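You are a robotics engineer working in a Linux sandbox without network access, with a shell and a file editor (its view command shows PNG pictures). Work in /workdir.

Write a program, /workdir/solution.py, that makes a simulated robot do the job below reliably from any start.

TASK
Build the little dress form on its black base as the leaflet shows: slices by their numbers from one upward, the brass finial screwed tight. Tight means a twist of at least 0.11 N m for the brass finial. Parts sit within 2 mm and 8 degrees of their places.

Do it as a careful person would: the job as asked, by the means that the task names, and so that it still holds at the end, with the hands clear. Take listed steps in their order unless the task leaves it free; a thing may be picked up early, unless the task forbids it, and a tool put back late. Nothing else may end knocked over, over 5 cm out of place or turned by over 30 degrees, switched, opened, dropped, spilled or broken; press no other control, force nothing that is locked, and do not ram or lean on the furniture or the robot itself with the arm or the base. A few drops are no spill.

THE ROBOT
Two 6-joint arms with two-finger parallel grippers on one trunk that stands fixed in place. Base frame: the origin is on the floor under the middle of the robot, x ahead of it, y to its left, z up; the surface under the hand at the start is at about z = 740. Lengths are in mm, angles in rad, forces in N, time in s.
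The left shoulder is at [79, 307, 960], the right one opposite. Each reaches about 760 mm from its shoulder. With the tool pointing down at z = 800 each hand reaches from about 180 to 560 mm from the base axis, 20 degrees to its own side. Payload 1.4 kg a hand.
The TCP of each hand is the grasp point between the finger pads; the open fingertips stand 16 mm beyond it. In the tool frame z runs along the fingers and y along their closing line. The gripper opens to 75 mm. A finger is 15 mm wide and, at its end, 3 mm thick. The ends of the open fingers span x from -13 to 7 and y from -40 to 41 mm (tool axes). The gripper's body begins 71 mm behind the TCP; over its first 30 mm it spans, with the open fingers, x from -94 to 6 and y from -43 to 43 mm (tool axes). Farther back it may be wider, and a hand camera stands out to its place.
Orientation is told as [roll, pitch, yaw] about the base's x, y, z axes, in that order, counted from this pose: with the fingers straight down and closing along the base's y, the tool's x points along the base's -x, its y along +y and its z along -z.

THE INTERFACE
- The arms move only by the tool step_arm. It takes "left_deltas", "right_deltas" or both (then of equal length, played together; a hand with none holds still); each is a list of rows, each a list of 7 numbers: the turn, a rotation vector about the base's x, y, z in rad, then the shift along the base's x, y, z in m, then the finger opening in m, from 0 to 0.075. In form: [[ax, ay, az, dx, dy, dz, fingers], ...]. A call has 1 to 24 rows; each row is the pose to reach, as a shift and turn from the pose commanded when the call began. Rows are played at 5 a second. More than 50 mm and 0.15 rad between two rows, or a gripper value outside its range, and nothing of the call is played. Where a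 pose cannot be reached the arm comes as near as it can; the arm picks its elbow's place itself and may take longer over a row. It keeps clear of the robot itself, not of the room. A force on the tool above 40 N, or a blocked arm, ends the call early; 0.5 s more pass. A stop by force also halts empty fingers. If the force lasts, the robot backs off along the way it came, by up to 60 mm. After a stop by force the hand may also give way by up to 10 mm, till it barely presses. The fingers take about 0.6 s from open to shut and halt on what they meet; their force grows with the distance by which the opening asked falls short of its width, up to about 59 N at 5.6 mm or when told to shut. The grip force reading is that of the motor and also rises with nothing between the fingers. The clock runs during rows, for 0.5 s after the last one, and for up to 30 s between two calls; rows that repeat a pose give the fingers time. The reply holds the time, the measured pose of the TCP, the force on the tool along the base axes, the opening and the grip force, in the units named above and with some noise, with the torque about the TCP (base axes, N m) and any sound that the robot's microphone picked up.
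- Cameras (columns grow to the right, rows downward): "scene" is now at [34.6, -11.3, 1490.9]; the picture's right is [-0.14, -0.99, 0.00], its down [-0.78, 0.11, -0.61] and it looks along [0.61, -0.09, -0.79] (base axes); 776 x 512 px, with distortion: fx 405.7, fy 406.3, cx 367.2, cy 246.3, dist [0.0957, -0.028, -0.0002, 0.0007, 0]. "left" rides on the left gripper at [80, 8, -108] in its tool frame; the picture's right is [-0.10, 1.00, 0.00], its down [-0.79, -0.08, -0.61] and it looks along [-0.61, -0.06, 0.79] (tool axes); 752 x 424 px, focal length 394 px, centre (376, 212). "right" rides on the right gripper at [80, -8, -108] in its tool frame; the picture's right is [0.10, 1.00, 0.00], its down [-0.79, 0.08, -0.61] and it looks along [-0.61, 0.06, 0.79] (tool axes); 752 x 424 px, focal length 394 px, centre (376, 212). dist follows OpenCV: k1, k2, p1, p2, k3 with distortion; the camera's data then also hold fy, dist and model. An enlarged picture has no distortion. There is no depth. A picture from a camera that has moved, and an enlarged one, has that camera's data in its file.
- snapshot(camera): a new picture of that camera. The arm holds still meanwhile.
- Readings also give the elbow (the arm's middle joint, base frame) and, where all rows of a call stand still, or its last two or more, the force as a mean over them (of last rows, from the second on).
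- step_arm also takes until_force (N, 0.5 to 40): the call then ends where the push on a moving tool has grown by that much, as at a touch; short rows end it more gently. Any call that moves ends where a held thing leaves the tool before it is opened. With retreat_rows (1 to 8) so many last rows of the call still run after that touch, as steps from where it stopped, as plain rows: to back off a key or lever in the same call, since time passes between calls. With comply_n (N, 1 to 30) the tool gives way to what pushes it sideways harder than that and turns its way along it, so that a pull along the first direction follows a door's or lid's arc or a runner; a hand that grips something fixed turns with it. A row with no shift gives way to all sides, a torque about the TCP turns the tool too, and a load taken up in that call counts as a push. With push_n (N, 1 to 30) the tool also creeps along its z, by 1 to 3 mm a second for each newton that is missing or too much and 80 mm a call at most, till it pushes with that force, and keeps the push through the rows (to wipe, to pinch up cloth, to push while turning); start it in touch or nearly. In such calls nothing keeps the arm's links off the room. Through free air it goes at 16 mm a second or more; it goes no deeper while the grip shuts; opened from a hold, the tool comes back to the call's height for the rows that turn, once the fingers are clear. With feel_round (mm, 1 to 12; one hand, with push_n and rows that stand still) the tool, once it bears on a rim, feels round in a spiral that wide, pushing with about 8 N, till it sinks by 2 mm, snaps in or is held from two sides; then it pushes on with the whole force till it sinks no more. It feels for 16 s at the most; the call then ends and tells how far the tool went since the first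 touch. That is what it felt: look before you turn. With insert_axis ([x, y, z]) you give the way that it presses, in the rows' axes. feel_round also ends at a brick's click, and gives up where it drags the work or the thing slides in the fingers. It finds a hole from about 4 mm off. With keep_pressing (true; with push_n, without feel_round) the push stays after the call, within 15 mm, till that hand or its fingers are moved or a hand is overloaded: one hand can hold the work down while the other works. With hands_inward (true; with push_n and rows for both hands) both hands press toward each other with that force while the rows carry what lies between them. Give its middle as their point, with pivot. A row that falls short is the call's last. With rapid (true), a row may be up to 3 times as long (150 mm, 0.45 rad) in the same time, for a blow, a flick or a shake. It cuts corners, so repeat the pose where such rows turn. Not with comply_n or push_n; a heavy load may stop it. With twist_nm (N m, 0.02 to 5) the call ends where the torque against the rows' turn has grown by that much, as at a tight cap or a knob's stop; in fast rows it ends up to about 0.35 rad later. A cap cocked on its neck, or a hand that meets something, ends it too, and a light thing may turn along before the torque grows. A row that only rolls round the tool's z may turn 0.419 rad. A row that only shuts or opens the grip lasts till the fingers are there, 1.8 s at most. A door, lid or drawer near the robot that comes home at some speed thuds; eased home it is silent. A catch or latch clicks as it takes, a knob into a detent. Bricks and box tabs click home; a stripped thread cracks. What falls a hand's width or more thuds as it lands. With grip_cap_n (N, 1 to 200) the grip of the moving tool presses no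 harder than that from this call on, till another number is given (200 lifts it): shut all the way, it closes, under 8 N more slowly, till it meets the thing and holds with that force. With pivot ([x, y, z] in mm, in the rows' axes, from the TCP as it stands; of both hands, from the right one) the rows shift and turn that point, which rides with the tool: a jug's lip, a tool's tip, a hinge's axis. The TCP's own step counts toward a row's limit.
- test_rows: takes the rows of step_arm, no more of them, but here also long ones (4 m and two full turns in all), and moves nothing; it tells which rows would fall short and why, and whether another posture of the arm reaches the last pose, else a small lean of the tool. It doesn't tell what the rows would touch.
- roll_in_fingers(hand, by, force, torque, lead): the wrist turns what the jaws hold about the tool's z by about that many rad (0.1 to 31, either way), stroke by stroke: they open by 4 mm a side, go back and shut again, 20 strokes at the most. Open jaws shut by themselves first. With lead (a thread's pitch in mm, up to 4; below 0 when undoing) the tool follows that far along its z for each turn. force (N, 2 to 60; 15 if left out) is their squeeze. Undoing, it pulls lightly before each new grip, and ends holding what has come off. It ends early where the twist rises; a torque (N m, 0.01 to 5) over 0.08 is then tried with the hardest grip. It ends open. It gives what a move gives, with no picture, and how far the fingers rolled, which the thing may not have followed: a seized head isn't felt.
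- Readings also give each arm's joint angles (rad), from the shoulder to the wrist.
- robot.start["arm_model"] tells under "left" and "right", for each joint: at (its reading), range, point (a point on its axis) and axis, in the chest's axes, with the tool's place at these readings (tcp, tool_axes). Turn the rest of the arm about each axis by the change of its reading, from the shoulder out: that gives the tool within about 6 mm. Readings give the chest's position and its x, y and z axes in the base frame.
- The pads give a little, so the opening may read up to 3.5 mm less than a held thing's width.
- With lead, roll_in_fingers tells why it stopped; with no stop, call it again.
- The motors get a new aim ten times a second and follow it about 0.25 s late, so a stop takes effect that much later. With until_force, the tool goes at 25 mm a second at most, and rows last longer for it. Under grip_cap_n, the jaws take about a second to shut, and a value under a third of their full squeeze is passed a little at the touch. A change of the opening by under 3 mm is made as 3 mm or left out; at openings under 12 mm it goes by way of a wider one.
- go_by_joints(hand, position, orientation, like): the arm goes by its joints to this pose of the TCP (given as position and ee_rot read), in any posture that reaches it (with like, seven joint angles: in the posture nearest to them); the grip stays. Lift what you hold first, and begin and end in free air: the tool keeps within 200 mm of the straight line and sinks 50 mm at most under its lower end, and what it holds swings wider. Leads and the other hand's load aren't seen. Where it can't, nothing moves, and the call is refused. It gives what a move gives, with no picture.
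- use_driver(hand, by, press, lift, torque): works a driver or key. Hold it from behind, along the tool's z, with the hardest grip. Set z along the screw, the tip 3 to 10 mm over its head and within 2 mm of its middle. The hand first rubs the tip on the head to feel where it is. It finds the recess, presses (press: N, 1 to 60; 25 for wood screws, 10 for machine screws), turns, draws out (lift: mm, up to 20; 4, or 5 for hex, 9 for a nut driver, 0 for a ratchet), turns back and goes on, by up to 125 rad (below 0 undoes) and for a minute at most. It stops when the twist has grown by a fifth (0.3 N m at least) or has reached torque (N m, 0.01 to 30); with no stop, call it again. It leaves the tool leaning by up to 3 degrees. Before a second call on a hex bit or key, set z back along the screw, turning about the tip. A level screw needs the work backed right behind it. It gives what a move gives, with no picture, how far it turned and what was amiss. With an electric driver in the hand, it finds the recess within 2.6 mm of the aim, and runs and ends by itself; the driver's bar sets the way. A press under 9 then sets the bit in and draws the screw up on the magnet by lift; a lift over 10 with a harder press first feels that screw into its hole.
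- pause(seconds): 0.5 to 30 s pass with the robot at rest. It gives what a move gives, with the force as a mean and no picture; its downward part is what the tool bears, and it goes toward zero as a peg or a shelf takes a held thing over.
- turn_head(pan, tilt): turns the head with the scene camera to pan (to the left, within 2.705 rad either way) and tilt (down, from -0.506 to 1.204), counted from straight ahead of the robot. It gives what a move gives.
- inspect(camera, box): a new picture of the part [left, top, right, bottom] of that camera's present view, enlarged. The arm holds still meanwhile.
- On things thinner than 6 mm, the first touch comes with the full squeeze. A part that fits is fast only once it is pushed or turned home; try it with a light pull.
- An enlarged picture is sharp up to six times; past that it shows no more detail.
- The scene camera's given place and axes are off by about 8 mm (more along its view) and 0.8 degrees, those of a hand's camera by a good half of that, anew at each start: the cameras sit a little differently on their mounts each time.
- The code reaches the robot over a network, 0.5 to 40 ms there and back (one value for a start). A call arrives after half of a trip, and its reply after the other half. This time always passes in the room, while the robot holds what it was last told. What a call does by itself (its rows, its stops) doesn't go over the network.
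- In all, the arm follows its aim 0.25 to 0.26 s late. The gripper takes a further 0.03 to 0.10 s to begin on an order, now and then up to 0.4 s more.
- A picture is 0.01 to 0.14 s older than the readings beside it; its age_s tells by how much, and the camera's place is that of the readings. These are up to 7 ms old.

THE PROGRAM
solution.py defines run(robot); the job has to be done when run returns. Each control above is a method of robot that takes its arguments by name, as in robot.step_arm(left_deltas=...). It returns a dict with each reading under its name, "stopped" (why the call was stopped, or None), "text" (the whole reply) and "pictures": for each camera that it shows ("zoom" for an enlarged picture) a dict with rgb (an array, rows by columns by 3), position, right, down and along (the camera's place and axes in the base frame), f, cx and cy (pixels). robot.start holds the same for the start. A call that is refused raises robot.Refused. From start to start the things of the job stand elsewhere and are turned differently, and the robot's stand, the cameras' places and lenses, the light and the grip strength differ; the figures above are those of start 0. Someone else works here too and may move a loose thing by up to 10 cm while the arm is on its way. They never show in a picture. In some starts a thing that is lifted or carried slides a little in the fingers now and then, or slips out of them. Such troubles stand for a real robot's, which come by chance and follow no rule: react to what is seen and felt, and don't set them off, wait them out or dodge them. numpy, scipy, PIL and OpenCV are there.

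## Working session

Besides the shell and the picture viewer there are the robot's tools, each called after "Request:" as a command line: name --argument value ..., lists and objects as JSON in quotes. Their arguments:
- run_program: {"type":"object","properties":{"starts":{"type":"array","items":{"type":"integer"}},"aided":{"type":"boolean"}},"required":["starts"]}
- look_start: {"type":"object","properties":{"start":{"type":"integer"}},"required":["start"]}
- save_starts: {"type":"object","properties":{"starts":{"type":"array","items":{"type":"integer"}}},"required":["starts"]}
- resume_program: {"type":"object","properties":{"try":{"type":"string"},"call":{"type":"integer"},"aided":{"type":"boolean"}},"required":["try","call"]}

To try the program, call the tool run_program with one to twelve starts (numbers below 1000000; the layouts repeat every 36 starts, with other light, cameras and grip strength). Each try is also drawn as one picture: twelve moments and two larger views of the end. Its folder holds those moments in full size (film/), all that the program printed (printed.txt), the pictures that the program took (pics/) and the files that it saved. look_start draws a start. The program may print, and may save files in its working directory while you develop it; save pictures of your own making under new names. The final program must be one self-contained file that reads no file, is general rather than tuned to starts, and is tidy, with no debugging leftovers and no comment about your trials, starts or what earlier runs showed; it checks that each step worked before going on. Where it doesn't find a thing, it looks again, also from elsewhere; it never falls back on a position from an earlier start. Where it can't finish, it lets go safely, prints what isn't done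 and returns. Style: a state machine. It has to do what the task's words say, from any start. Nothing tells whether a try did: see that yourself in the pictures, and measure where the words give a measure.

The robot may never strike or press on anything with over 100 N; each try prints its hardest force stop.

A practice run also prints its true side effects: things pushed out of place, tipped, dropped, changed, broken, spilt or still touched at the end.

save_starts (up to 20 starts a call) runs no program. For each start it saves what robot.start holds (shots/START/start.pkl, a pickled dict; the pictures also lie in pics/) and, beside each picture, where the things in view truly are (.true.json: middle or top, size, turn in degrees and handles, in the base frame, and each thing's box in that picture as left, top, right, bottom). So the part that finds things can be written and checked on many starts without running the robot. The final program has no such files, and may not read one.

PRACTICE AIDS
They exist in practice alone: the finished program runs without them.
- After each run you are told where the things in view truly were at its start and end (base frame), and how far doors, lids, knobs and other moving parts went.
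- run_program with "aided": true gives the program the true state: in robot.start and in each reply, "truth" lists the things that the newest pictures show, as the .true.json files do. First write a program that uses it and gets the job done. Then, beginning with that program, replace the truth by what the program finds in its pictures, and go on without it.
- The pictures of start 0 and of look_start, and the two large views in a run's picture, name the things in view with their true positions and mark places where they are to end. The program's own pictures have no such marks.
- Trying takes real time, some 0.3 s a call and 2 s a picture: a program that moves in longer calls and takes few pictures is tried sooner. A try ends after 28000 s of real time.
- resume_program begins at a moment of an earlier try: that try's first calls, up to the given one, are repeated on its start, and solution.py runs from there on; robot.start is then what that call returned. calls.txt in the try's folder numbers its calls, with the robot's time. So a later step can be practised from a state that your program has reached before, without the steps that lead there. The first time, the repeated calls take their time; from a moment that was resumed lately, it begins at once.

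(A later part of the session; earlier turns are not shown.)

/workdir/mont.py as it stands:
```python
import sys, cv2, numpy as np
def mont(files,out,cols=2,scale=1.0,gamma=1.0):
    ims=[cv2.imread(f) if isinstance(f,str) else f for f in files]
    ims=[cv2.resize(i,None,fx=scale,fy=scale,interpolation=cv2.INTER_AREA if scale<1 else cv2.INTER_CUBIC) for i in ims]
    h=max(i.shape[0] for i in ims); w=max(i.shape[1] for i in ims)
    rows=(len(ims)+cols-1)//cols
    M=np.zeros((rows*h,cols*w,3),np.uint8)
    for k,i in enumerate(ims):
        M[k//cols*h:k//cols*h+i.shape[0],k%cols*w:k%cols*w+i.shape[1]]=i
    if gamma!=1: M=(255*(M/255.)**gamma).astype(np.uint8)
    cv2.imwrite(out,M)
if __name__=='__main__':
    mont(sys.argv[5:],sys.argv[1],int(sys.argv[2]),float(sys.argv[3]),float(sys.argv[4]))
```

View /workdir/tmp/a.png

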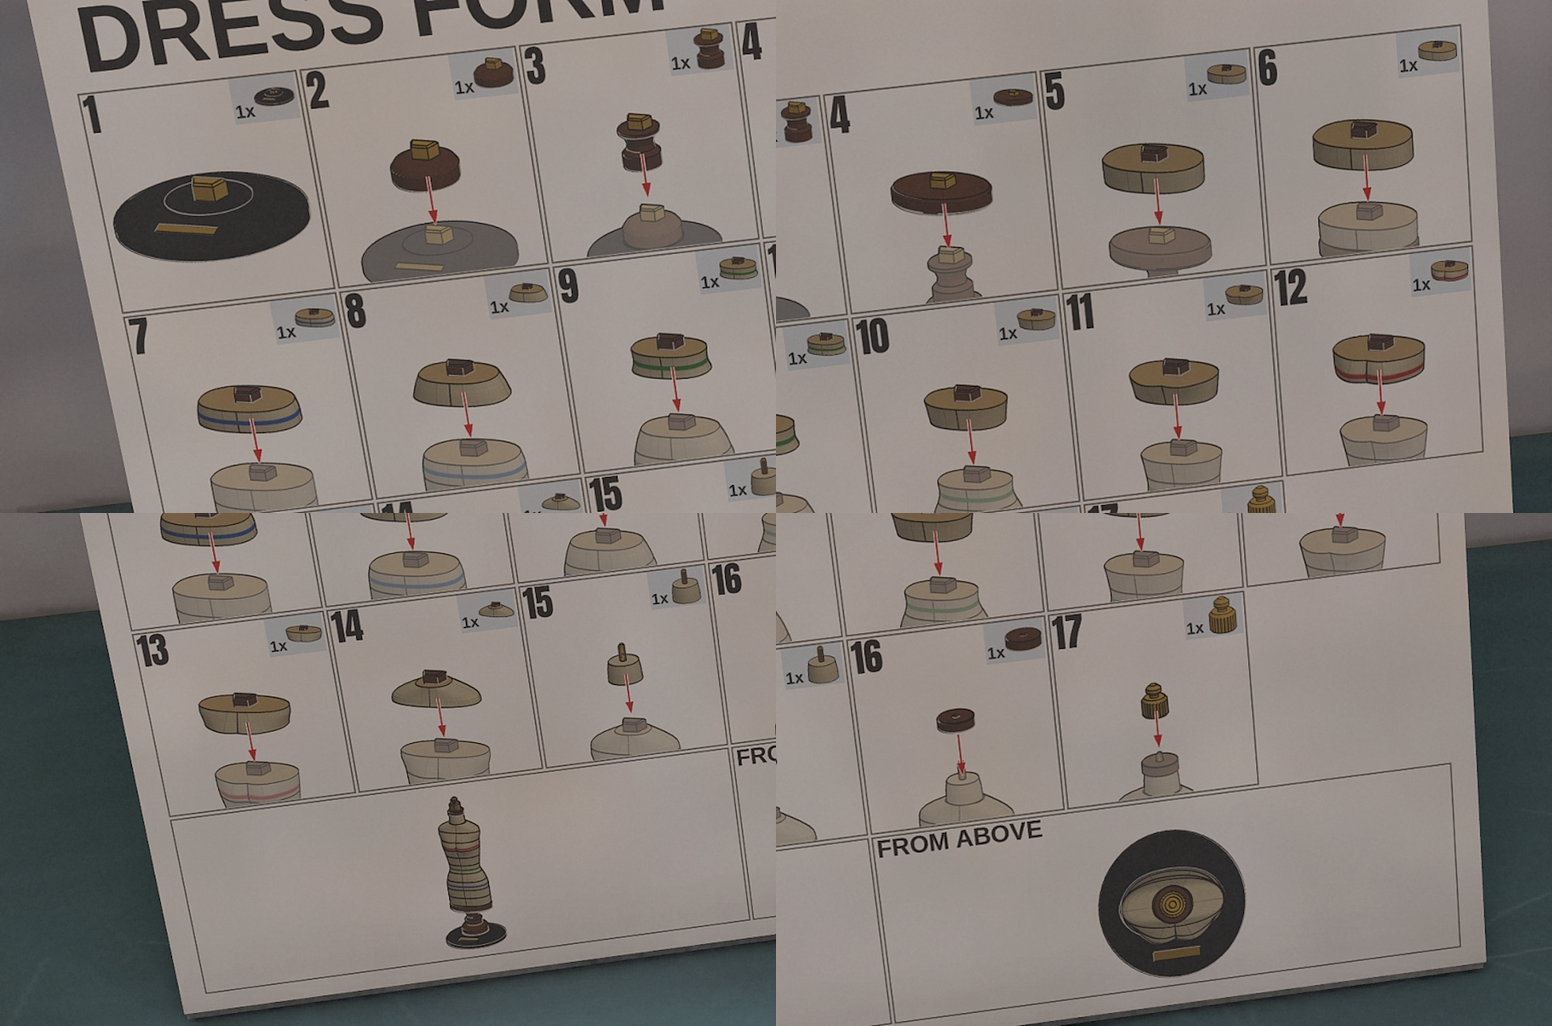

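View /workdir/tmp/b.png

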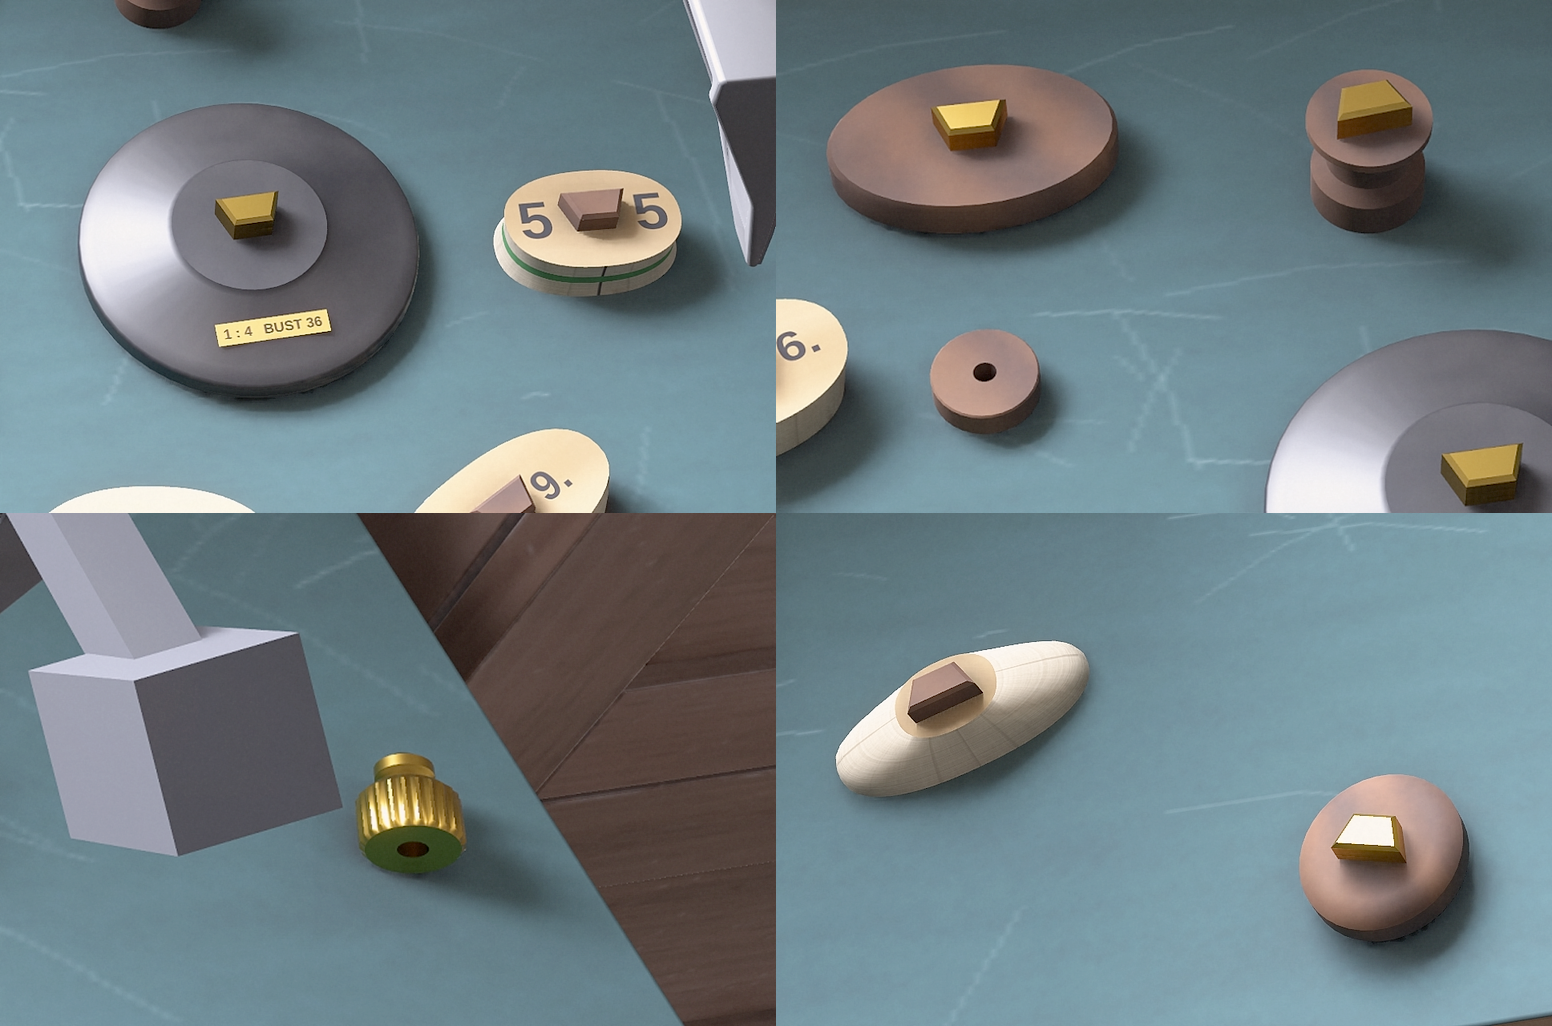

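```bash
cd /workdir; python3 - <<'EOF'
import pickle, json, cv2
from mont import mont
ims=[]
for s in range(12):
    d=pickle.load(open(f'shots/{s}/start.pkl','rb'))
    im=d['pictures']['scene']['rgb'][:,:,::-1].copy()
    cv2.putText(im,str(s),(5,25),0,1,(0,255,255),2)
    ims.append(im)
    print(s,d['left_position'],d['right_position'],d['head pan, tilt'],d['chest position'],d['pictures']['scene']['position'],d['pictures']['scene']['f'])
    T={}
    for c in ('scene','left','right'):
        for t in json.load(open(f'shots/{s}/pics/000_{c}.true.json'))['things']:
            T[(t['name'],tuple(t['centre']))]=t
    if s<4:
      for t in T.values(): print('   ',t['name'],t['centre'],t['size'],t['yaw'],t['tilt'])
    else:
      print('  ',len(T),[ (t['name'],t['centre'],t['yaw'],t['tilt']) for t in T.values() if t['tilt'] or 'finial' in t['name']])
mont(ims[:6],'tmp/a.png',2,1,0.8); mont(ims[6:],'tmp/b.png',2,1,0.8)
EOF
```

```text
0 [290.4, 411.3, 955.3] [308.3, -248.3, 1020.7] [-0.14, 0.911] [-0.0, -0.2, 959.9] [  34.6  -11.3 1490.9] 405.7
    bun foot [355.0, 180.0, 754.0] [54.0, 54.0, 29.0] 77.0 0
    turned stem [620.0, -130.0, 762.0] [38.0, 38.0, 44.0] 95.0 0
    hem plate [651.0, -12.0, 751.0] [90.0, 58.0, 23.0] -91.0 0
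    form slice [466.0, -406.0, 753.0] [87.0, 56.0, 27.0] -106.0 0
    form slice [369.0, -82.0, 753.0] [87.0, 57.0, 27.0] -100.0 0
    form slice [365.0, -382.0, 753.0] [86.0, 57.0, 27.0] -70.0 0
    form slice [595.0, 202.0, 753.0] [81.0, 54.0, 27.0] 13.0 0
    form slice [478.0, -263.0, 753.0] [67.0, 44.0, 27.0] -94.0 0
    form slice [569.0, 67.0, 753.0] [70.0, 45.0, 27.0] -72.0 0
    form slice [707.0, -431.0, 753.0] [76.0, 53.0, 27.0] -52.0 0
    form slice [465.0, 22.0, 753.0] [79.0, 55.0, 27.0] -75.0 0
    form slice [366.0, -201.0, 753.0] [87.0, 52.0, 27.0] -61.0 0
    shoulder piece [432.0, 330.0, 753.0] [87.0, 40.0, 27.0] 111.0 0
    form neck [544.0, -349.0, 757.0] [32.0, 32.0, 34.0] 169.0 0
    neck disc [564.0, -6.0, 744.0] [32.0, 32.0, 9.0] -88.0 0
    brass finial [414.0, -568.0, 750.0] [22.0, 21.0, 27.0] 67.0 90
1 [345.7, 199.3, 958.0] [304.0, -136.5, 957.7] [0.115, 1.038] [-0.1, -0.3, 959.9] [  26.     8.3 1481.1] 363.4
    bun foot [434.0, 351.0, 754.0] [54.0, 54.0, 29.0] -99.0 0
    turned stem [337.0, -196.0, 762.0] [38.0, 38.0, 44.0] -139.0 0
    hem plate [609.0, -120.0, 751.0] [90.0, 58.0, 23.0] -153.0 0
    form slice [449.0, -292.0, 753.0] [87.0, 56.0, 27.0] -94.0 0
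    form slice [358.0, 37.0, 753.0] [87.0, 57.0, 27.0] 164.0 0
    form slice [348.0, -302.0, 753.0] [86.0, 57.0, 27.0] 155.0 0
    form slice [550.0, 315.0, 753.0] [81.0, 54.0, 27.0] -74.0 0
    form slice [478.0, -116.0, 753.0] [67.0, 44.0, 27.0] -149.0 0
    form slice [385.0, 213.0, 753.0] [70.0, 45.0, 27.0] -121.0 0
    form slice [538.0, -286.0, 753.0] [76.0, 53.0, 27.0] 9.0 0
    form slice [494.0, 143.0, 753.0] [79.0, 55.0, 27.0] 154.0 0
    form slice [361.0, -86.0, 753.0] [87.0, 52.0, 27.0] -30.0 0
    shoulder piece [404.0, 505.0, 753.0] [87.0, 40.0, 27.0] 144.0 0
    form neck [451.0, -394.0, 757.0] [32.0, 32.0, 34.0] 136.0 0
    neck disc [352.0, 128.0, 744.0] [32.0, 32.0, 9.0] 140.0 0
    brass finial [582.0, -391.0, 750.0] [22.0, 21.0, 27.0] -150.0 90
2 [255.8, 468.8, 1004.2] [268.9, -454.2, 954.6] [-0.119, 0.885] [0.0, 0.1, 960.0] [  36.4   -9.9 1493. ] 300.0
    bun foot [361.0, 236.0, 754.0] [54.0, 54.0, 29.0] -44.0 0
    turned stem [592.0, -92.0, 762.0] [38.0, 38.0, 44.0] 20.0 0
    hem plate [648.0, 212.0, 751.0] [90.0, 58.0, 23.0] -69.0 0
    form slice [428.0, -241.0, 753.0] [87.0, 56.0, 27.0] 75.0 0
    form slice [375.0, 126.0, 753.0] [87.0, 57.0, 27.0] -74.0 0
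    form slice [307.0, -256.0, 753.0] [86.0, 57.0, 27.0] -84.0 0
    form slice [567.0, 330.0, 753.0] [81.0, 54.0, 27.0] -109.0 0
    form slice [513.0, -118.0, 753.0] [67.0, 44.0, 27.0] 8.0 0
    form slice [505.0, 169.0, 753.0] [70.0, 45.0, 27.0] -112.0 0
    form slice [629.0, -274.0, 753.0] [76.0, 53.0, 27.0] -118.0 0
    form slice [637.0, 90.0, 753.0] [79.0, 55.0, 27.0] 55.0 0
    form slice [383.0, -121.0, 753.0] [87.0, 52.0, 27.0] 61.0 0
    shoulder piece [453.0, 490.0, 753.0] [87.0, 40.0, 27.0] -90.0 0
    form neck [576.0, -186.0, 757.0] [32.0, 32.0, 34.0] -143.0 0
    neck disc [393.0, 425.0, 744.0] [32.0, 32.0, 9.0] -148.0 0
    brass finial [562.0, -408.0, 750.0] [22.0, 21.0, 27.0] 151.0 90
3 [259.2, 461.3, 986.7] [295.0, -154.1, 1015.1] [0.07, 1.0] [-0.0, 0.1, 960.1] [  29.1    5.3 1483.9] 293.3
    bun foot [538.0, 435.0, 754.0] [54.0, 54.0, 29.0] 115.0 0
    turned stem [678.0, -170.0, 762.0] [38.0, 38.0, 44.0] 158.0 0
    hem plate [682.0, -22.0, 751.0] [90.0, 58.0, 23.0] 33.0 0
    form slice [530.0, -294.0, 753.0] [87.0, 56.0, 27.0] 143.0 0
    form slice [420.0, 2.0, 753.0] [87.0, 57.0, 27.0] -68.0 0
    form slice [414.0, -262.0, 753.0] [86.0, 57.0, 27.0] -5.0 0
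    form slice [653.0, 269.0, 753.0] [81.0, 54.0, 27.0] 128.0 0
    form slice [542.0, -184.0, 753.0] [67.0, 44.0, 27.0] 117.0 0
    form slice [506.0, 183.0, 753.0] [70.0, 45.0, 27.0] 163.0 0
    form slice [698.0, -265.0, 753.0] [76.0, 53.0, 27.0] -29.0 0
    form slice [513.0, 91.0, 753.0] [79.0, 55.0, 27.0] -93.0 0
    form slice [415.0, -158.0, 753.0] [87.0, 52.0, 27.0] 107.0 0
    shoulder piece [450.0, 319.0, 753.0] [87.0, 40.0, 27.0] 91.0 0
    form neck [413.0, -356.0, 757.0] [32.0, 32.0, 34.0] -85.0 0
    neck disc [447.0, 449.0, 744.0] [32.0, 32.0, 9.0] 125.0 0
    brass finial [432.0, -434.0, 750.0] [22.0, 21.0, 27.0] -3.0 90
4 [346.6, 282.1, 989.4] [270.3, -13.7, 958.8] [0.33, 1.091] [0.0, -0.1, 959.8] [  18.8   22.3 1477.4] 374.5
   16 [('brass finial', [377.0, -217.0, 750.0], -169.0, 90)]
5 [257.9, 84.3, 1018.3] [311.7, -245.7, 957.3] [-0.176, 1.0] [0.0, -0.0, 959.9] [  28.1  -13.2 1483.9] 317.9
   16 [('brass finial', [421.0, -506.0, 750.0], -125.0, 90)]
6 [300.0, 389.0, 954.8] [363.8, -267.6, 958.4] [-0.358, 1.068] [0.0, 0.0, 959.9] [  20.   -24.6 1479. ] 379.3
   16 [('brass finial', [351.0, -474.0, 750.0], 146.0, 90)]
7 [288.9, 413.7, 979.9] [283.6, -174.8, 998.7] [-0.201, 1.002] [-0.1, -0.1, 960.0] [  27.6  -15.1 1483.8] 322.5
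   16 [('brass finial', [522.0, -481.0, 750.0], 165.0, 90)]
8 [289.9, 409.2, 955.4] [330.0, -275.0, 957.7] [-0.119, 0.932] [0.0, 0.0, 960.1] [  33.4   -9.5 1489.3] 301.8
   16 [('brass finial', [525.0, -509.0, 750.0], -59.0, 90)]
9 [275.1, 17.0, 960.2] [206.0, -615.2, 956.8] [-0.316, 1.042] [-0.0, -0.0, 959.9] [  22.7  -22.4 1480.9] 367.2
   16 [('brass finial', [447.0, -599.0, 750.0], -88.0, 90)]
10 [314.6, 122.7, 1000.5] [340.5, -502.1, 957.6] [-0.056, 1.084] [-0.1, -0.0, 960.0] [  23.    -3.9 1477.9] 325.4
   16 [('brass finial', [572.0, -303.0, 750.0], 14.0, 90)]
11 [305.4, 376.7, 956.6] [320.2, -364.3, 987.9] [-0.171, 1.066] [0.1, 0.1, 960.0] [  23.5  -12.  1479.2] 326.2
   16 [('brass finial', [354.0, -585.0, 750.0], -115.0, 90)]
```

View /workdir/tmp/a.png

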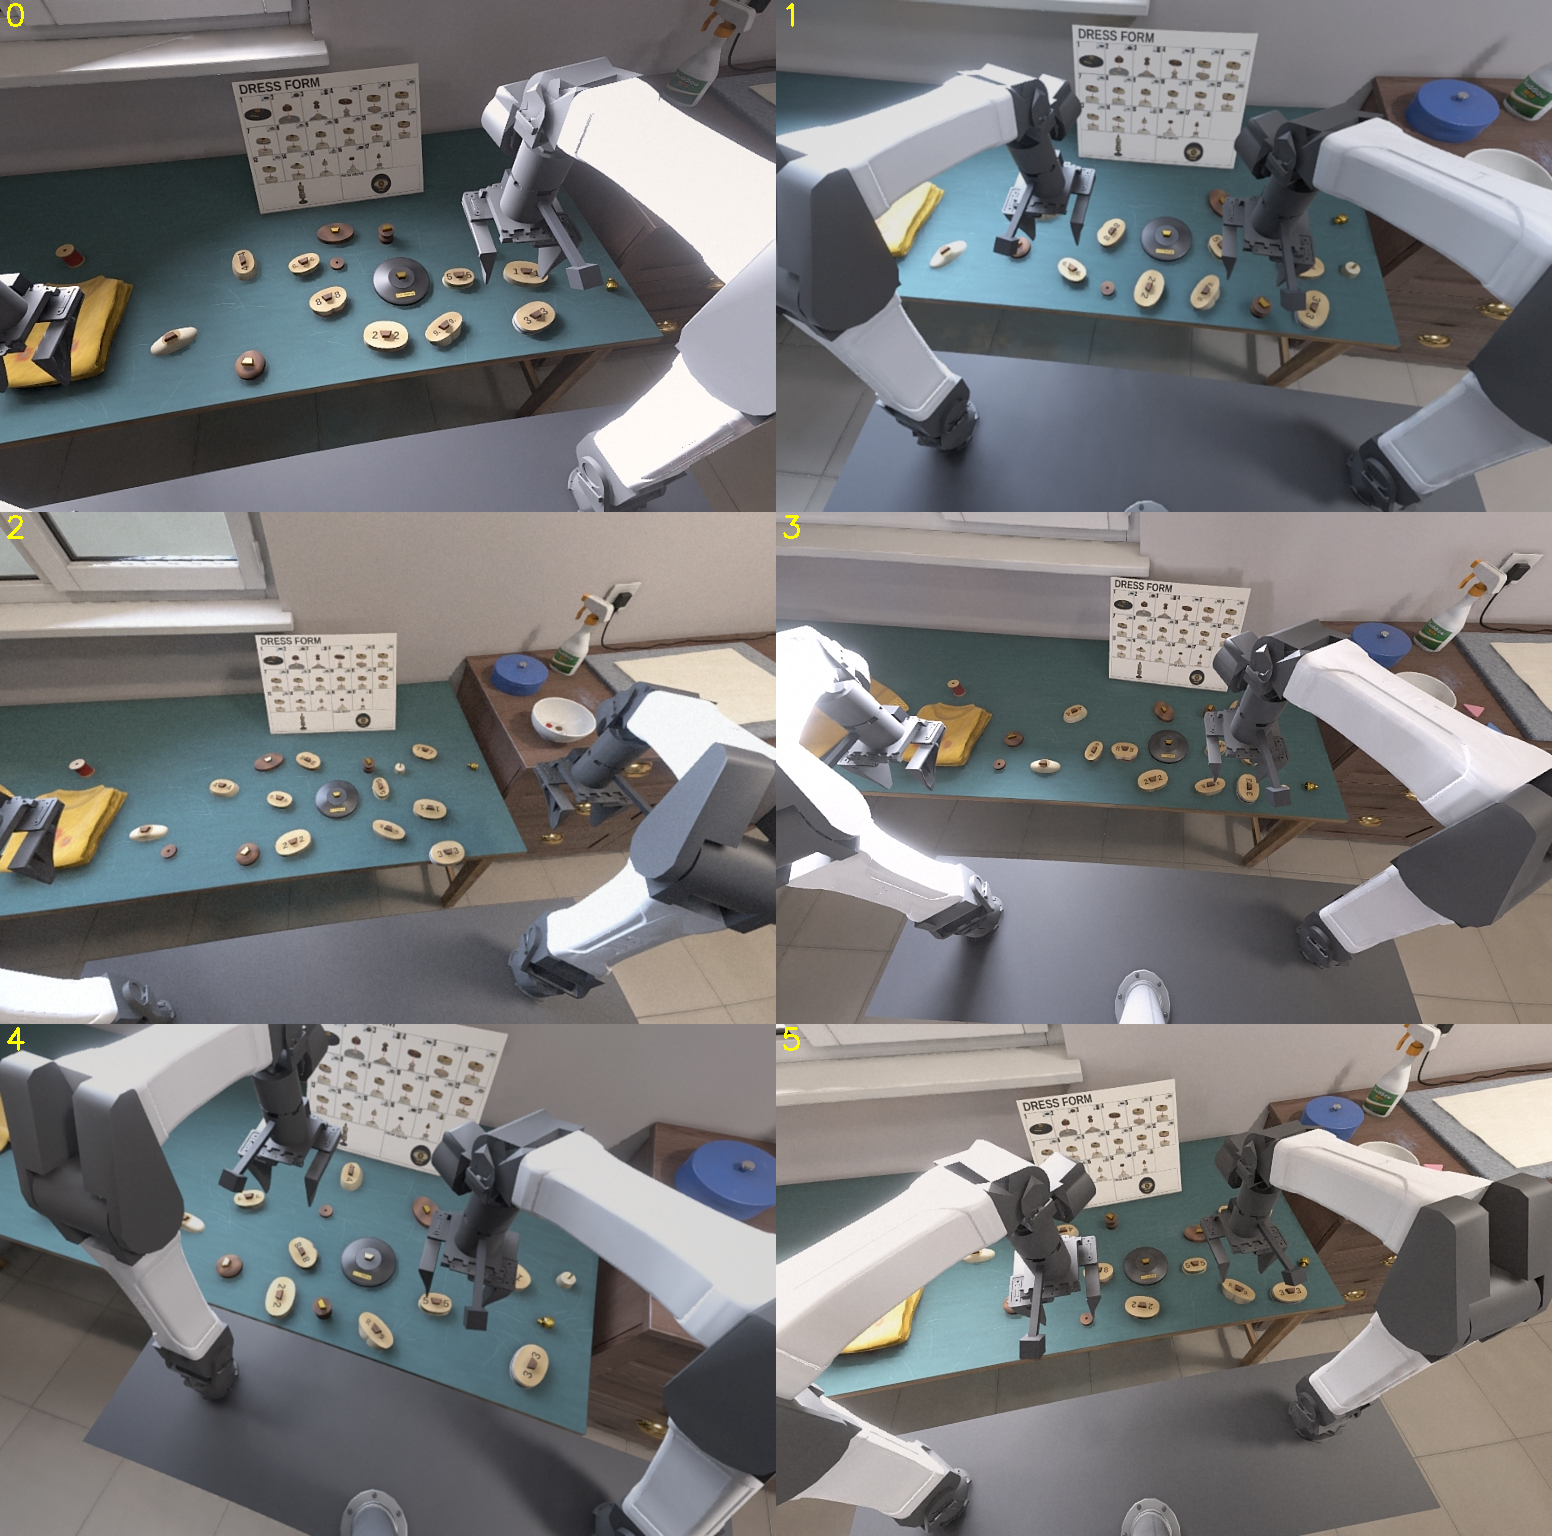

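View /workdir/tmp/b.png

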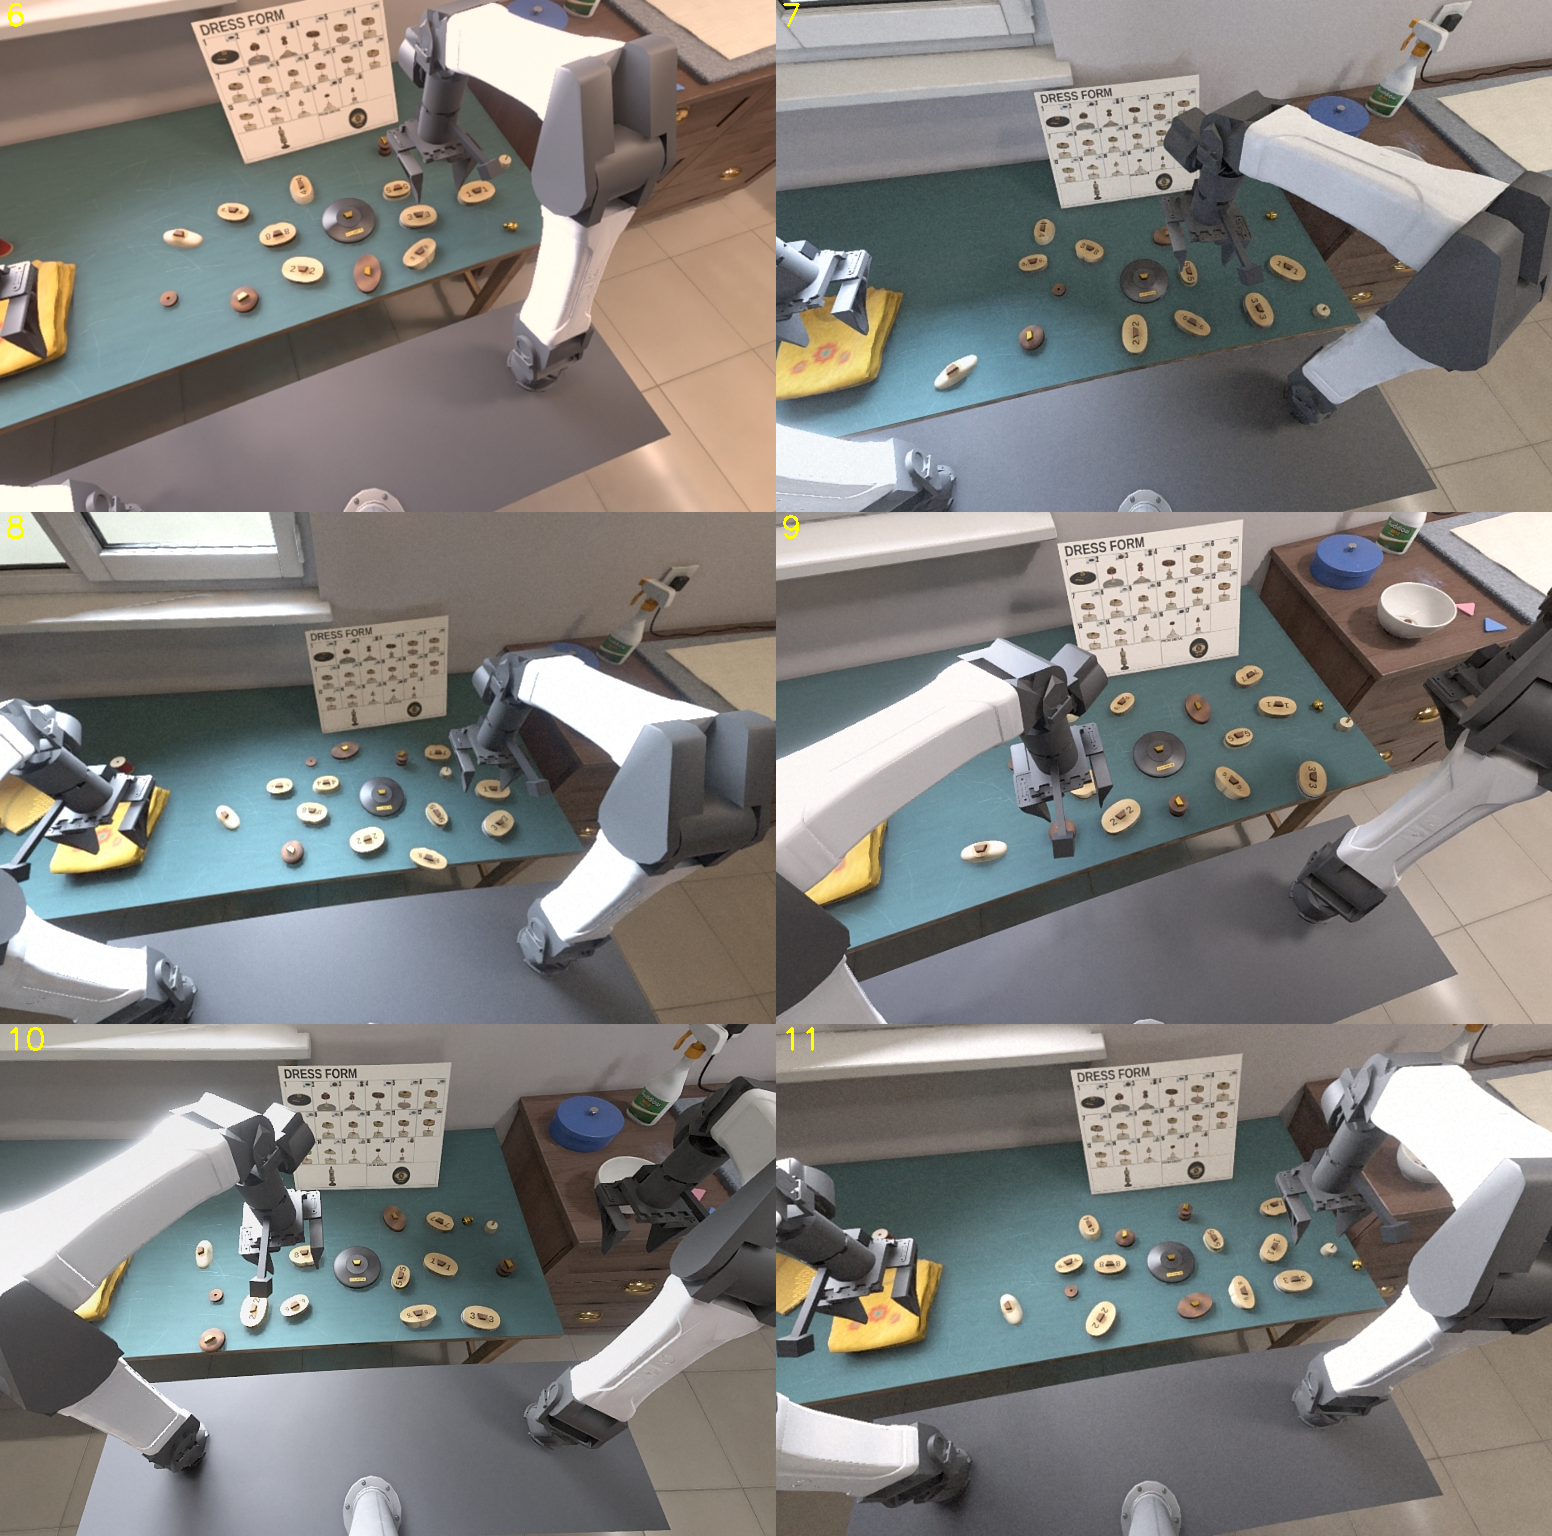

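```bash
cd /workdir; python3 - <<'EOF'
import pickle, numpy as np
from scipy.spatial.transform import Rotation as Ro
np.set_printoptions(precision=4,suppress=True,linewidth=150)
for s in (0,1,9):
  d=pickle.load(open(f'shots/{s}/start.pkl','rb'))
  for h in ('left','right'):
    m=d['arm_model'][h]
    P=np.array(m['point']);A=np.array(m['axis']);q=np.array(m['at'])
    ref=np.array([0,0,0,np.pi/2,np.pi/2,np.pi/2,0])
    R=np.eye(3);t=np.zeros(3)
    print(s,h,q, d[h+'_joint angles'])
    for j in range(7):
        if j==2: continue
        a=A[j]/np.linalg.norm(A[j])
        print('  ',j,(R@P[j]+t).round(2),R@a)
        Rj=Ro.from_rotvec(a*(ref[j]-q[j])).as_matrix()
        t=t+R@(P[j]-Rj@P[j]); R=R@Rj
    print('  tcp',R@np.array(m['tcp'])+t, (R@np.array(m['tool_axes']).T).T.round(4).tolist())
    print('  ',m['tcp'],d[h+'_position'],d['chest position'])
    for c in (h,):
        p=d['pictures'][c]
        Rt=np.array(m['tool_axes']).T
        print('  cam',Rt.T@(p['position']-np.array(d[h+'_position'])),Rt.T@p['right'],Rt.T@p['down'],Rt.T@p['along'],p['f'],p['rgb'].shape,[k for k in p])
EOF
```

```text
0 left [-0.3737  0.1206  0.      1.8014  1.2451  1.5954 -0.3585] [-0.374, 0.12, 0.0, 1.801, 1.244, 1.595, -0.358]
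   0 [ 60.  300.  -40.9] [ 0.  0. -1.]
   1 [ 79.98 300.01   0.  ] [0. 1. 0.]
   3 [ 80.01 300.   264.02] [ 0.  1. -0.]
   4 [325.04 299.99 323.96] [ 0.  1. -0.]
   5 [364.52 299.97 249.95] [ 1.     -0.0001 -0.0001]
   6 [325.05 299.99 214.72] [ 0.0001 -0.      1.    ]
  tcp [281.0016 299.9798  83.7048] [[-1.0, 0.0001, 0.0001], [0.0001, 1.0, -0.0001], [-0.0001, 0.0, -1.0]]
   [290.4, 411.3, -4.6] [290.4, 411.3, 955.3] [-0.0, -0.2, 959.9]
  cam [  80.7752    8.2681 -107.922 ] [-0.0977  0.9952  0.0011] [-0.7874 -0.0765 -0.6118] [-0.6088 -0.0605  0.791 ] 393.5 (424, 752, 3) ['position', 'right', 'down', 'along', 'f', 'cx', 'cy', 'age_s', 'rgb']
0 right [0.1677 0.0902 0.     1.567  1.4689 1.5568 0.1641] [0.168, 0.091, 0.0, 1.567, 1.47, 1.557, 0.164]
   0 [  60.  -300.   -40.9] [0. 0. 1.]
   1 [  79.99 -299.94    0.  ] [0. 1. 0.]
   3 [  80.03 -300.01  263.98] [0. 1. 0.]
   4 [ 324.95 -300.02  324.03] [0. 1. 0.]
   5 [ 364.48 -300.01  250.01] [-1.  0.  0.]
   6 [ 324.97 -299.99  214.72] [ 0.  0. -1.]
  tcp [ 280.9631 -299.9696   83.6627] [[-1.0, -0.0, 0.0], [-0.0, 1.0, -0.0], [0.0, 0.0, -1.0]]
   [308.2, -248.3, 60.7] [308.3, -248.3, 1020.7] [-0.0, -0.2, 959.9]
  cam [  80.8378   -7.2377 -107.9998] [0.0972 0.9952 0.0007] [-0.7874  0.0774 -0.6115] [-0.6086  0.0589  0.7913] 393.5 (424, 752, 3) ['position', 'right', 'down', 'along', 'f', 'cx', 'cy', 'age_s', 'rgb']
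1 left [0.3066 0.2653 0.     1.608  1.2521 1.5897 0.2967] [0.307, 0.265, 0.0, 1.607, 1.251, 1.59, 0.297]
   0 [ 60.  300.  -40.9] [ 0.  0. -1.]
   1 [ 80.05 299.95   0.  ] [-0.0001  1.      0.    ]
   3 [ 79.96 299.91 264.01] [-0.0001  1.      0.    ]
   4 [325.02 300.03 324.03] [-0.0001  1.     -0.    ]
   5 [364.52 300.02 249.98] [1.     0.     0.0001]
   6 [325.02 300.04 214.71] [-0.0001  0.0001  1.    ]
  tcp [280.943  299.9864  83.6984] [[-1.0, -0.0, 0.0], [0.0001, 1.0, -0.0001], [0.0001, -0.0001, -1.0]]
   [345.7, 199.3, -2.1] [345.7, 199.3, 958.0] [-0.1, -0.3, 959.9]
  cam [  80.0086    6.8026 -107.7302] [-0.0986  0.9952 -0.0013] [-0.7866 -0.0787 -0.6125] [-0.6096 -0.0593  0.7905] 393.5 (424, 752, 3) ['position', 'right', 'down', 'along', 'f', 'cx', 'cy', 'age_s', 'rgb']
1 right [0.5077 0.2129 0.     1.6764 1.2352 1.5511 0.4978] [0.508, 0.213, 0.0, 1.677, 1.236, 1.552, 0.497]
   0 [  60.  -300.   -40.9] [0. 0. 1.]
   1 [  80.01 -300.03    0.  ] [0. 1. 0.]
   3 [  80.01 -299.94  263.96] [ 0.  1. -0.]
   4 [ 325.01 -300.02  324.01] [ 0.  1. -0.]
   5 [ 364.49 -300.02  250.02] [-1. -0.  0.]
   6 [ 325.01 -300.04  214.69] [ 0.0001  0.     -1.    ]
  tcp [ 281.0067 -300.0452   83.6875] [[-1.0, 0.0, -0.0], [-0.0, 1.0, -0.0], [0.0001, 0.0, -1.0]]
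   [304.0, -136.5, -2.2] [304.0, -136.5, 957.7] [-0.1, -0.3, 959.9]
  cam [  80.2115   -8.5333 -108.1133] [ 0.0966  0.9953 -0.0009] [-0.7867  0.0758 -0.6126] [-0.6097  0.06    0.7905] 393.5 (424, 752, 3) ['position', 'right', 'down', 'along', 'f', 'cx', 'cy', 'age_s', 'rgb']
9 left [0.8381 0.4133 0.     1.3973 1.3057 1.5884 0.8215] [0.838, 0.414, 0.0, 1.398, 1.306, 1.588, 0.822]
   0 [ 60.  300.  -40.9] [ 0.  0. -1.]
   1 [ 80.04 300.     0.  ] [0.0001 1.     0.    ]
   3 [ 80.   300.   264.01] [ 0.0001  1.     -0.    ]
   4 [324.98 300.   324.02] [ 0.0001  1.     -0.    ]
   5 [364.55 299.99 249.99] [ 1.     -0.0001 -0.    ]
   6 [325.02 299.95 214.68] [0. 0. 1.]
  tcp [281.0565 299.9498  83.6395] [[-1.0, 0.0, 0.0], [0.0, 1.0, 0.0], [-0.0, -0.0, -1.0]]
   [275.3, 16.9, 0.3] [275.1, 17.0, 960.2] [-0.0, -0.0, 959.9]
  cam [  80.64      7.7325 -107.8269] [-0.0979  0.9951  0.0013] [-0.7866 -0.0766 -0.6126] [-0.6097 -0.061   0.7904] 393.5 (424, 752, 3) ['position', 'right', 'down', 'along', 'f', 'cx', 'cy', 'age_s', 'rgb']
9 right [-1.0228  0.3569  0.      1.4949  1.2718  1.5858 -1.0077] [-1.023, 0.358, 0.0, 1.494, 1.272, 1.587, -1.007]
   0 [  60.  -300.   -40.9] [0. 0. 1.]
   1 [  80.01 -300.03   -0.  ] [0. 1. 0.]
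   3 [  80.   -299.98  264.03] [0. 1. 0.]
   4 [ 325.   -299.98  323.93] [0. 1. 0.]
   5 [ 364.57 -299.98  250.  ] [-1.      0.      0.0001]
   6 [ 325.06 -299.98  214.7 ] [-0.0001 -0.     -1.    ]
  tcp [ 281.0021 -299.9172   83.6344] [[-1.0, 0.0, 0.0], [-0.0, 1.0, 0.0], [-0.0001, -0.0, -1.0]]
   [205.9, -615.2, -3.1] [206.0, -615.2, 956.8] [-0.0, -0.0, 959.9]
  cam [  82.0652   -7.6122 -106.8914] [0.0968 0.9952 0.0012] [-0.7868  0.0772 -0.6123] [-0.6095  0.0583  0.7905] 393.5 (424, 752, 3) ['position', 'right', 'down', 'along', 'f', 'cx', 'cy', 'age_s', 'rgb']
```

```bash
cd /workdir; cat > kin.py <<'EOF'
import numpy as np
from scipy.spatial.transform import Rotation as Ro
def rot(v):
    return Ro.from_rotvec(np.asarray(v,float)).as_matrix()
def Rx(a): c,s=np.cos(a),np.sin(a); return np.array([[1,0,0],[0,c,-s],[0,s,c]])
def Ry(a): c,s=np.cos(a),np.sin(a); return np.array([[c,0,s],[0,1,0],[-s,0,c]])
def Rz(a): c,s=np.cos(a),np.sin(a); return np.array([[c,-s,0],[s,c,0],[0,0,1]])
DOWN=np.diag([-1.,1,-1])
LO=np.array([-2.58309,-1.53589,0.03491,-1.53589,0.03491,-2.05949]); HI=np.array([3.01942,2.05949,3.05433,1.53589,3.10669,2.05949])
def frames(h,q):
    s=1 if h=='right' else -1
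    p=np.array([60,-300.*s,960]); R=Rz(s*q[0]); P=[p];A=[np.array([0,0,s*1.])]
    p=p+R@[20,0,0]; P.append(p);A.append(R[:,1]); R=R@Ry(q[1])
    p=p+R@[0,0,264]; P.append(p);A.append(R[:,1]); R=R@Ry(q[2]-np.pi/2)
    p=p+R@[245,0,60]; P.append(p);A.append(R[:,1]); R=R@Ry(q[3]-np.pi/2)
    p=p+R@[0,0,-74]; P.append(p);A.append(-s*R[:,0]); R=R@Rx(-s*(q[4]-np.pi/2))
    P.append(p);A.append(-s*R[:,2]); R=R@Rz(-s*q[5])
    p=p+R@[-44,0,-166.34]
    return p,R@DOWN,np.array(P),np.array(A)
def fk(h,q): return frames(h,q)[:2]
def jac(h,q):
    p,R,P,A=frames(h,q)
    return np.vstack([np.cross(A,p-P).T,A.T])
def ik(h,p,R):
    s=1 if h=='right' else -1
    W=R@DOWN
    c=p-W@[-44,0,-166.34]
    az=np.arctan2(c[1]+300*s,c[0]-60)
    M=Rz(-az)@W
    # M = Ry(a) Rx(b) Rz(g)
    b=-np.arcsin(np.clip(M[1,2],-1,1)); a=np.arctan2(M[0,2],M[2,2]); g=np.arctan2(M[1,0],M[1,1])
    r=np.hypot(c[0]-60,c[1]+300*s)-20+74*np.sin(a); z=c[2]-960+74*np.cos(a)
    L1,L2=264,np.hypot(245,60); d=np.hypot(r,z)
    if d>L1+L2-1: return None
    q2=np.arctan2(r,z)-np.arccos(np.clip((L1*L1+d*d-L2*L2)/(2*L1*d),-1,1))
    e=np.array([r-L1*np.sin(q2),z-L1*np.cos(q2)])
    phi=np.arctan2(60,245)-np.arctan2(e[1],e[0])
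    return np.array([s*az,q2,phi-q2+np.pi/2,a-phi+np.pi/2,np.pi/2-s*b,-s*g])
def margin(h,p,R):
    q=ik(h,p,R)
    if q is None: return -9
    return min((q-LO).min(),(HI-q).min())
def tool(yaw,pitch):
    """pitch>0: fingers point away from the camera side (camera goes down)"""
    return Rz(yaw)@Ry(-pitch)@DOWN
def Rread(e): return Rz(e[2])@Ry(e[1])@Rx(e[0])@DOWN
def q6(r,h):
    q=r[h+'_joint angles']; return np.array(q[:2]+q[3:])
EOF
python3 - <<'EOF'
from kin import *
import pickle
np.set_printoptions(precision=3,suppress=True,linewidth=170)
for s in (0,9):
  d=pickle.load(open(f'shots/{s}/start.pkl','rb'))
  for h in ('left','right'):
    q=q6(d,h);p,R=fk(h,q);print(p,d[h+'_position'],Ro.from_matrix(R@Rread(d[h+'_ee_rot']).T).as_rotvec(),ik(h,p,R)-q)
rng=np.random.default_rng(0)
for h in ('left','right'):
  for k in range(3):
    q=np.array([.3,.5,1.5,.8,1.5,0])+rng.uniform(-.5,.5,6);print(ik(h,*fk(h,q))-q)
for b in ((470,-145),(500,20),(530,-60),(470,110)):
  for h in ('right','left'):
    for yaw in (90,-90):
      print(b,h,yaw)
      for z in (790,840,880,920,960,1000,1030):
        print('   ',z,''.join('#' if margin(h,np.array([*b,z]),tool(np.radians(yaw),np.radians(t)))>0.06 else '.' for t in range(-90,91,5)))
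EOF
```

```text
[290.74  411.441 955.515] [290.4, 411.3, 955.3] [ 0.001 -0.003  0.001] [-0. -0. -0.  0.  0. -0.]
[ 307.996 -248.327 1020.549] [308.3, -248.3, 1020.7] [0.001 0.001 0.001] [-0.  0. -0.  0.  0. -0.]
[275.101  17.094 959.927] [275.1, 17.0, 960.2] [0.001 0.001 0.   ] [-0. -0.  0.  0.  0. -0.]
[ 205.759 -615.493  956.823] [206.0, -615.2, 956.8] [-0.002  0.    -0.   ] [ 0.  0.  0. -0.  0.  0.]
[ 0.  0. -0.  0.  0.  0.]
[-0.  0. -0.  0.  0. -0.]
[-0. -0.  0. -0.  0.  0.]
[-0. -0.  0. -0.  0. -0.]
[ 0.  0. -0.  0.  0.  0.]
[ 0. -0.  0.  0.  0. -0.]
(470, -145) right 90
    790 ............#######################..
    840 .............######################..
    880 ...............####################..
    920 .................##################..
    960 ....................###############..
    1000 ........................###########..
    1030 ...........................########..
(470, -145) right -90
    790 ..#####################..............
    840 ..#####################..............
    880 ..#####################..............
    920 ..####################...............
    960 ..#################..................
    1000 ..##############.....................
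    1030 ..###########........................
(470, -145) left 90
    790 .....................................
    840 .....................................
    880 .....................................
    920 .....................................
    960 .....................................
    1000 .....................................
    1030 .....................................
(470, -145) left -90
    790 .........................############
    840 ..........................###########
    880 ...........................##########
    920 ...........................##########
    960 ............................#########
    1000 .............................########
    1030 ..............................#######
(500, 20) right 90
    790 ......................###############
    840 ......................###############
    880 .......................##############
    920 .........................############
    960 ..........................###########
    1000 ...........................##########
    1030 .............................########
(500, 20) right -90
    790 .....................................
    840 .....................................
    880 .....................................
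    920 .....................................
    960 .....................................
    1000 .....................................
    1030 .....................................
(500, 20) left 90
    790 ........#######......................
    840 ........#######......................
    880 ........#######......................
    920 ........#######......................
    960 ........#######......................
    1000 ........######.......................
    1030 ........####.........................
(500, 20) left -90
    790 ....................#################
    840 .....................################
    880 ......................###############
    920 .......................##############
    960 .........................############
    1000 ..........................###########
    1030 ............................#########
(530, -60) right 90
    790 ....................#################
    840 .....................################
    880 .......................##############
    920 ........................#############
    960 ..........................###########
    1000 ............................#########
    1030 ..............................#######
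(530, -60) right -90
    790 ....################.................
    840 ....###############..................
    880 ....##############...................
    920 ....############.....................
    960 ....##########.......................
    1000 ....########.........................
    1030 ....######...........................
(530, -60) left 90
    790 .....................................
    840 .....................................
    880 .....................................
    920 .....................................
    960 .....................................
    1000 .....................................
    1030 .....................................
(530, -60) left -90
    790 ..........................###########
    840 ..........................###########
    880 ...........................##########
    920 ............................#########
    960 .............................########
    1000 ..............................#######
    1030 ...............................######
(470, 110) right 90
    790 ........................#############
    840 .........................############
    880 .........................############
    920 ..........................###########
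    960 ...........................##########
    1000 ............................#########
    1030 .............................########
(470, 110) right -90
    790 .....................................
    840 .....................................
    880 .....................................
    920 .....................................
    960 .....................................
    1000 .....................................
    1030 .....................................
(470, 110) left 90
    790 ..###################................
    840 ..###################................
    880 ..###################................
    920 ..###################................
    960 ..#################..................
    1000 ..##############.....................
    1030 ..############.......................
(470, 110) left -90
    790 ..............######################.
    840 ...............#####################.
    880 ................####################.
    920 ..................##################.
    960 .....................###############.
    1000 ........................############.
    1030 ..........................##########.
```

```bash
cd /workdir; cat > tr.py <<'EOF'
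import json,numpy as np
SL={(87,56):'1',(87,57):'2',(86,57):'3',(81,54):'4',(67,44):'5',(70,45):'6',(76,53):'7',(79,55):'8',(87,52):'9'}
NM={'bun foot':'foot','turned stem':'stem','hem plate':'hem','shoulder piece':'shoulder','form neck':'neck','neck disc':'disc','brass finial':'finial'}
def key(t):
    if t['name']=='form slice': return SL.get((int(t['size'][0]),int(t['size'][1])),'?')
    return NM.get(t['name'],t['name'])
def truth(s):
    T={}
    for c in ('scene','left','right'):
        for t in json.load(open(f'/workdir/shots/{s}/pics/000_{c}.true.json'))['things']:
            T[key(t)]=t
    return T
EOF
python3 - <<'EOF'
from tr import *
import pickle,cv2
for s in range(12):
    T=truth(s)
    D=sorted([(int(min(np.hypot(t['centre'][0]-60,t['centre'][1]-y) for y in (300,-300))),k) for k,t in T.items()])
    P=np.array([t['centre'][:2] for t in T.values()])
    dd=np.linalg.norm(P[:,None]-P[None],axis=2)+np.eye(len(P))*999
    print(s,len(T),D[:2],D[-6:],'min gap',int(dd.min()))
import PIL.Image
M=np.full((700,1400,3),255,np.uint8)
for s in range(12):
    for k,t in truth(s).items():
        cv2.putText(M,k[:2],(int(700-t['centre'][1]),int(850-t['centre'][0])),0,.45,(0,0,200) if k.isdigit() else (0,0,0),1)
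for y in (300,-300):
    for r in (490,560,620): cv2.circle(M,(700-y,850-60),r,(200,150,0))
cv2.imwrite('tmp/a.png',M)
EOF
```

```text
0 16 [(315, '3'), (318, 'foot')] [(543, '4'), (559, '6'), (583, 'disc'), (585, 'stem'), (657, 'hem'), (660, '7')] min gap 73
1 16 [(288, '3'), (295, 'stem')] [(456, '5'), (461, '8'), (478, '7'), (490, '4'), (529, 'finial'), (577, 'hem')] min gap 89
2 16 [(250, '3'), (307, 'foot')] [(513, 'finial'), (528, 'neck'), (569, '7'), (571, 'stem'), (594, 'hem'), (614, '8')] min gap 83
3 16 [(356, '3'), (357, 'neck')] [(496, 'foot'), (498, '8'), (593, '4'), (631, 'stem'), (638, '7'), (681, 'hem')] min gap 80
4 16 [(192, '2'), (213, 'stem')] [(430, 'neck'), (434, '1'), (437, '6'), (550, '4'), (552, 'hem'), (613, '7')] min gap 94
5 16 [(311, '9'), (314, '3')] [(516, 'hem'), (556, 'shoulder'), (560, '7'), (583, 'neck'), (612, '4'), (662, 'stem')] min gap 105
6 16 [(296, '9'), (334, 'hem')] [(519, 'shoulder'), (526, '8'), (531, 'neck'), (573, '6'), (607, '4'), (609, 'stem')] min gap 90
7 16 [(207, '3'), (212, 'shoulder')] [(401, 'stem'), (453, '6'), (470, 'hem'), (496, 'finial'), (517, '8'), (559, '4')] min gap 102
8 16 [(237, '9'), (280, '3')] [(498, '4'), (509, '7'), (509, 'finial'), (515, 'stem'), (560, 'disc'), (630, 'hem')] min gap 71
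9 16 [(261, '9'), (271, 'stem')] [(477, 'hem'), (489, 'finial'), (492, 'disc'), (561, '7'), (566, '6'), (644, '4')] min gap 69
10 16 [(214, 'foot'), (230, '3')] [(457, 'shoulder'), (490, 'neck'), (512, 'finial'), (515, '7'), (552, '4'), (569, 'hem')] min gap 62
11 16 [(267, '9'), (284, 'hem')] [(453, '6'), (489, '8'), (527, '7'), (534, 'stem'), (547, 'foot'), (579, '4')] min gap 72
```

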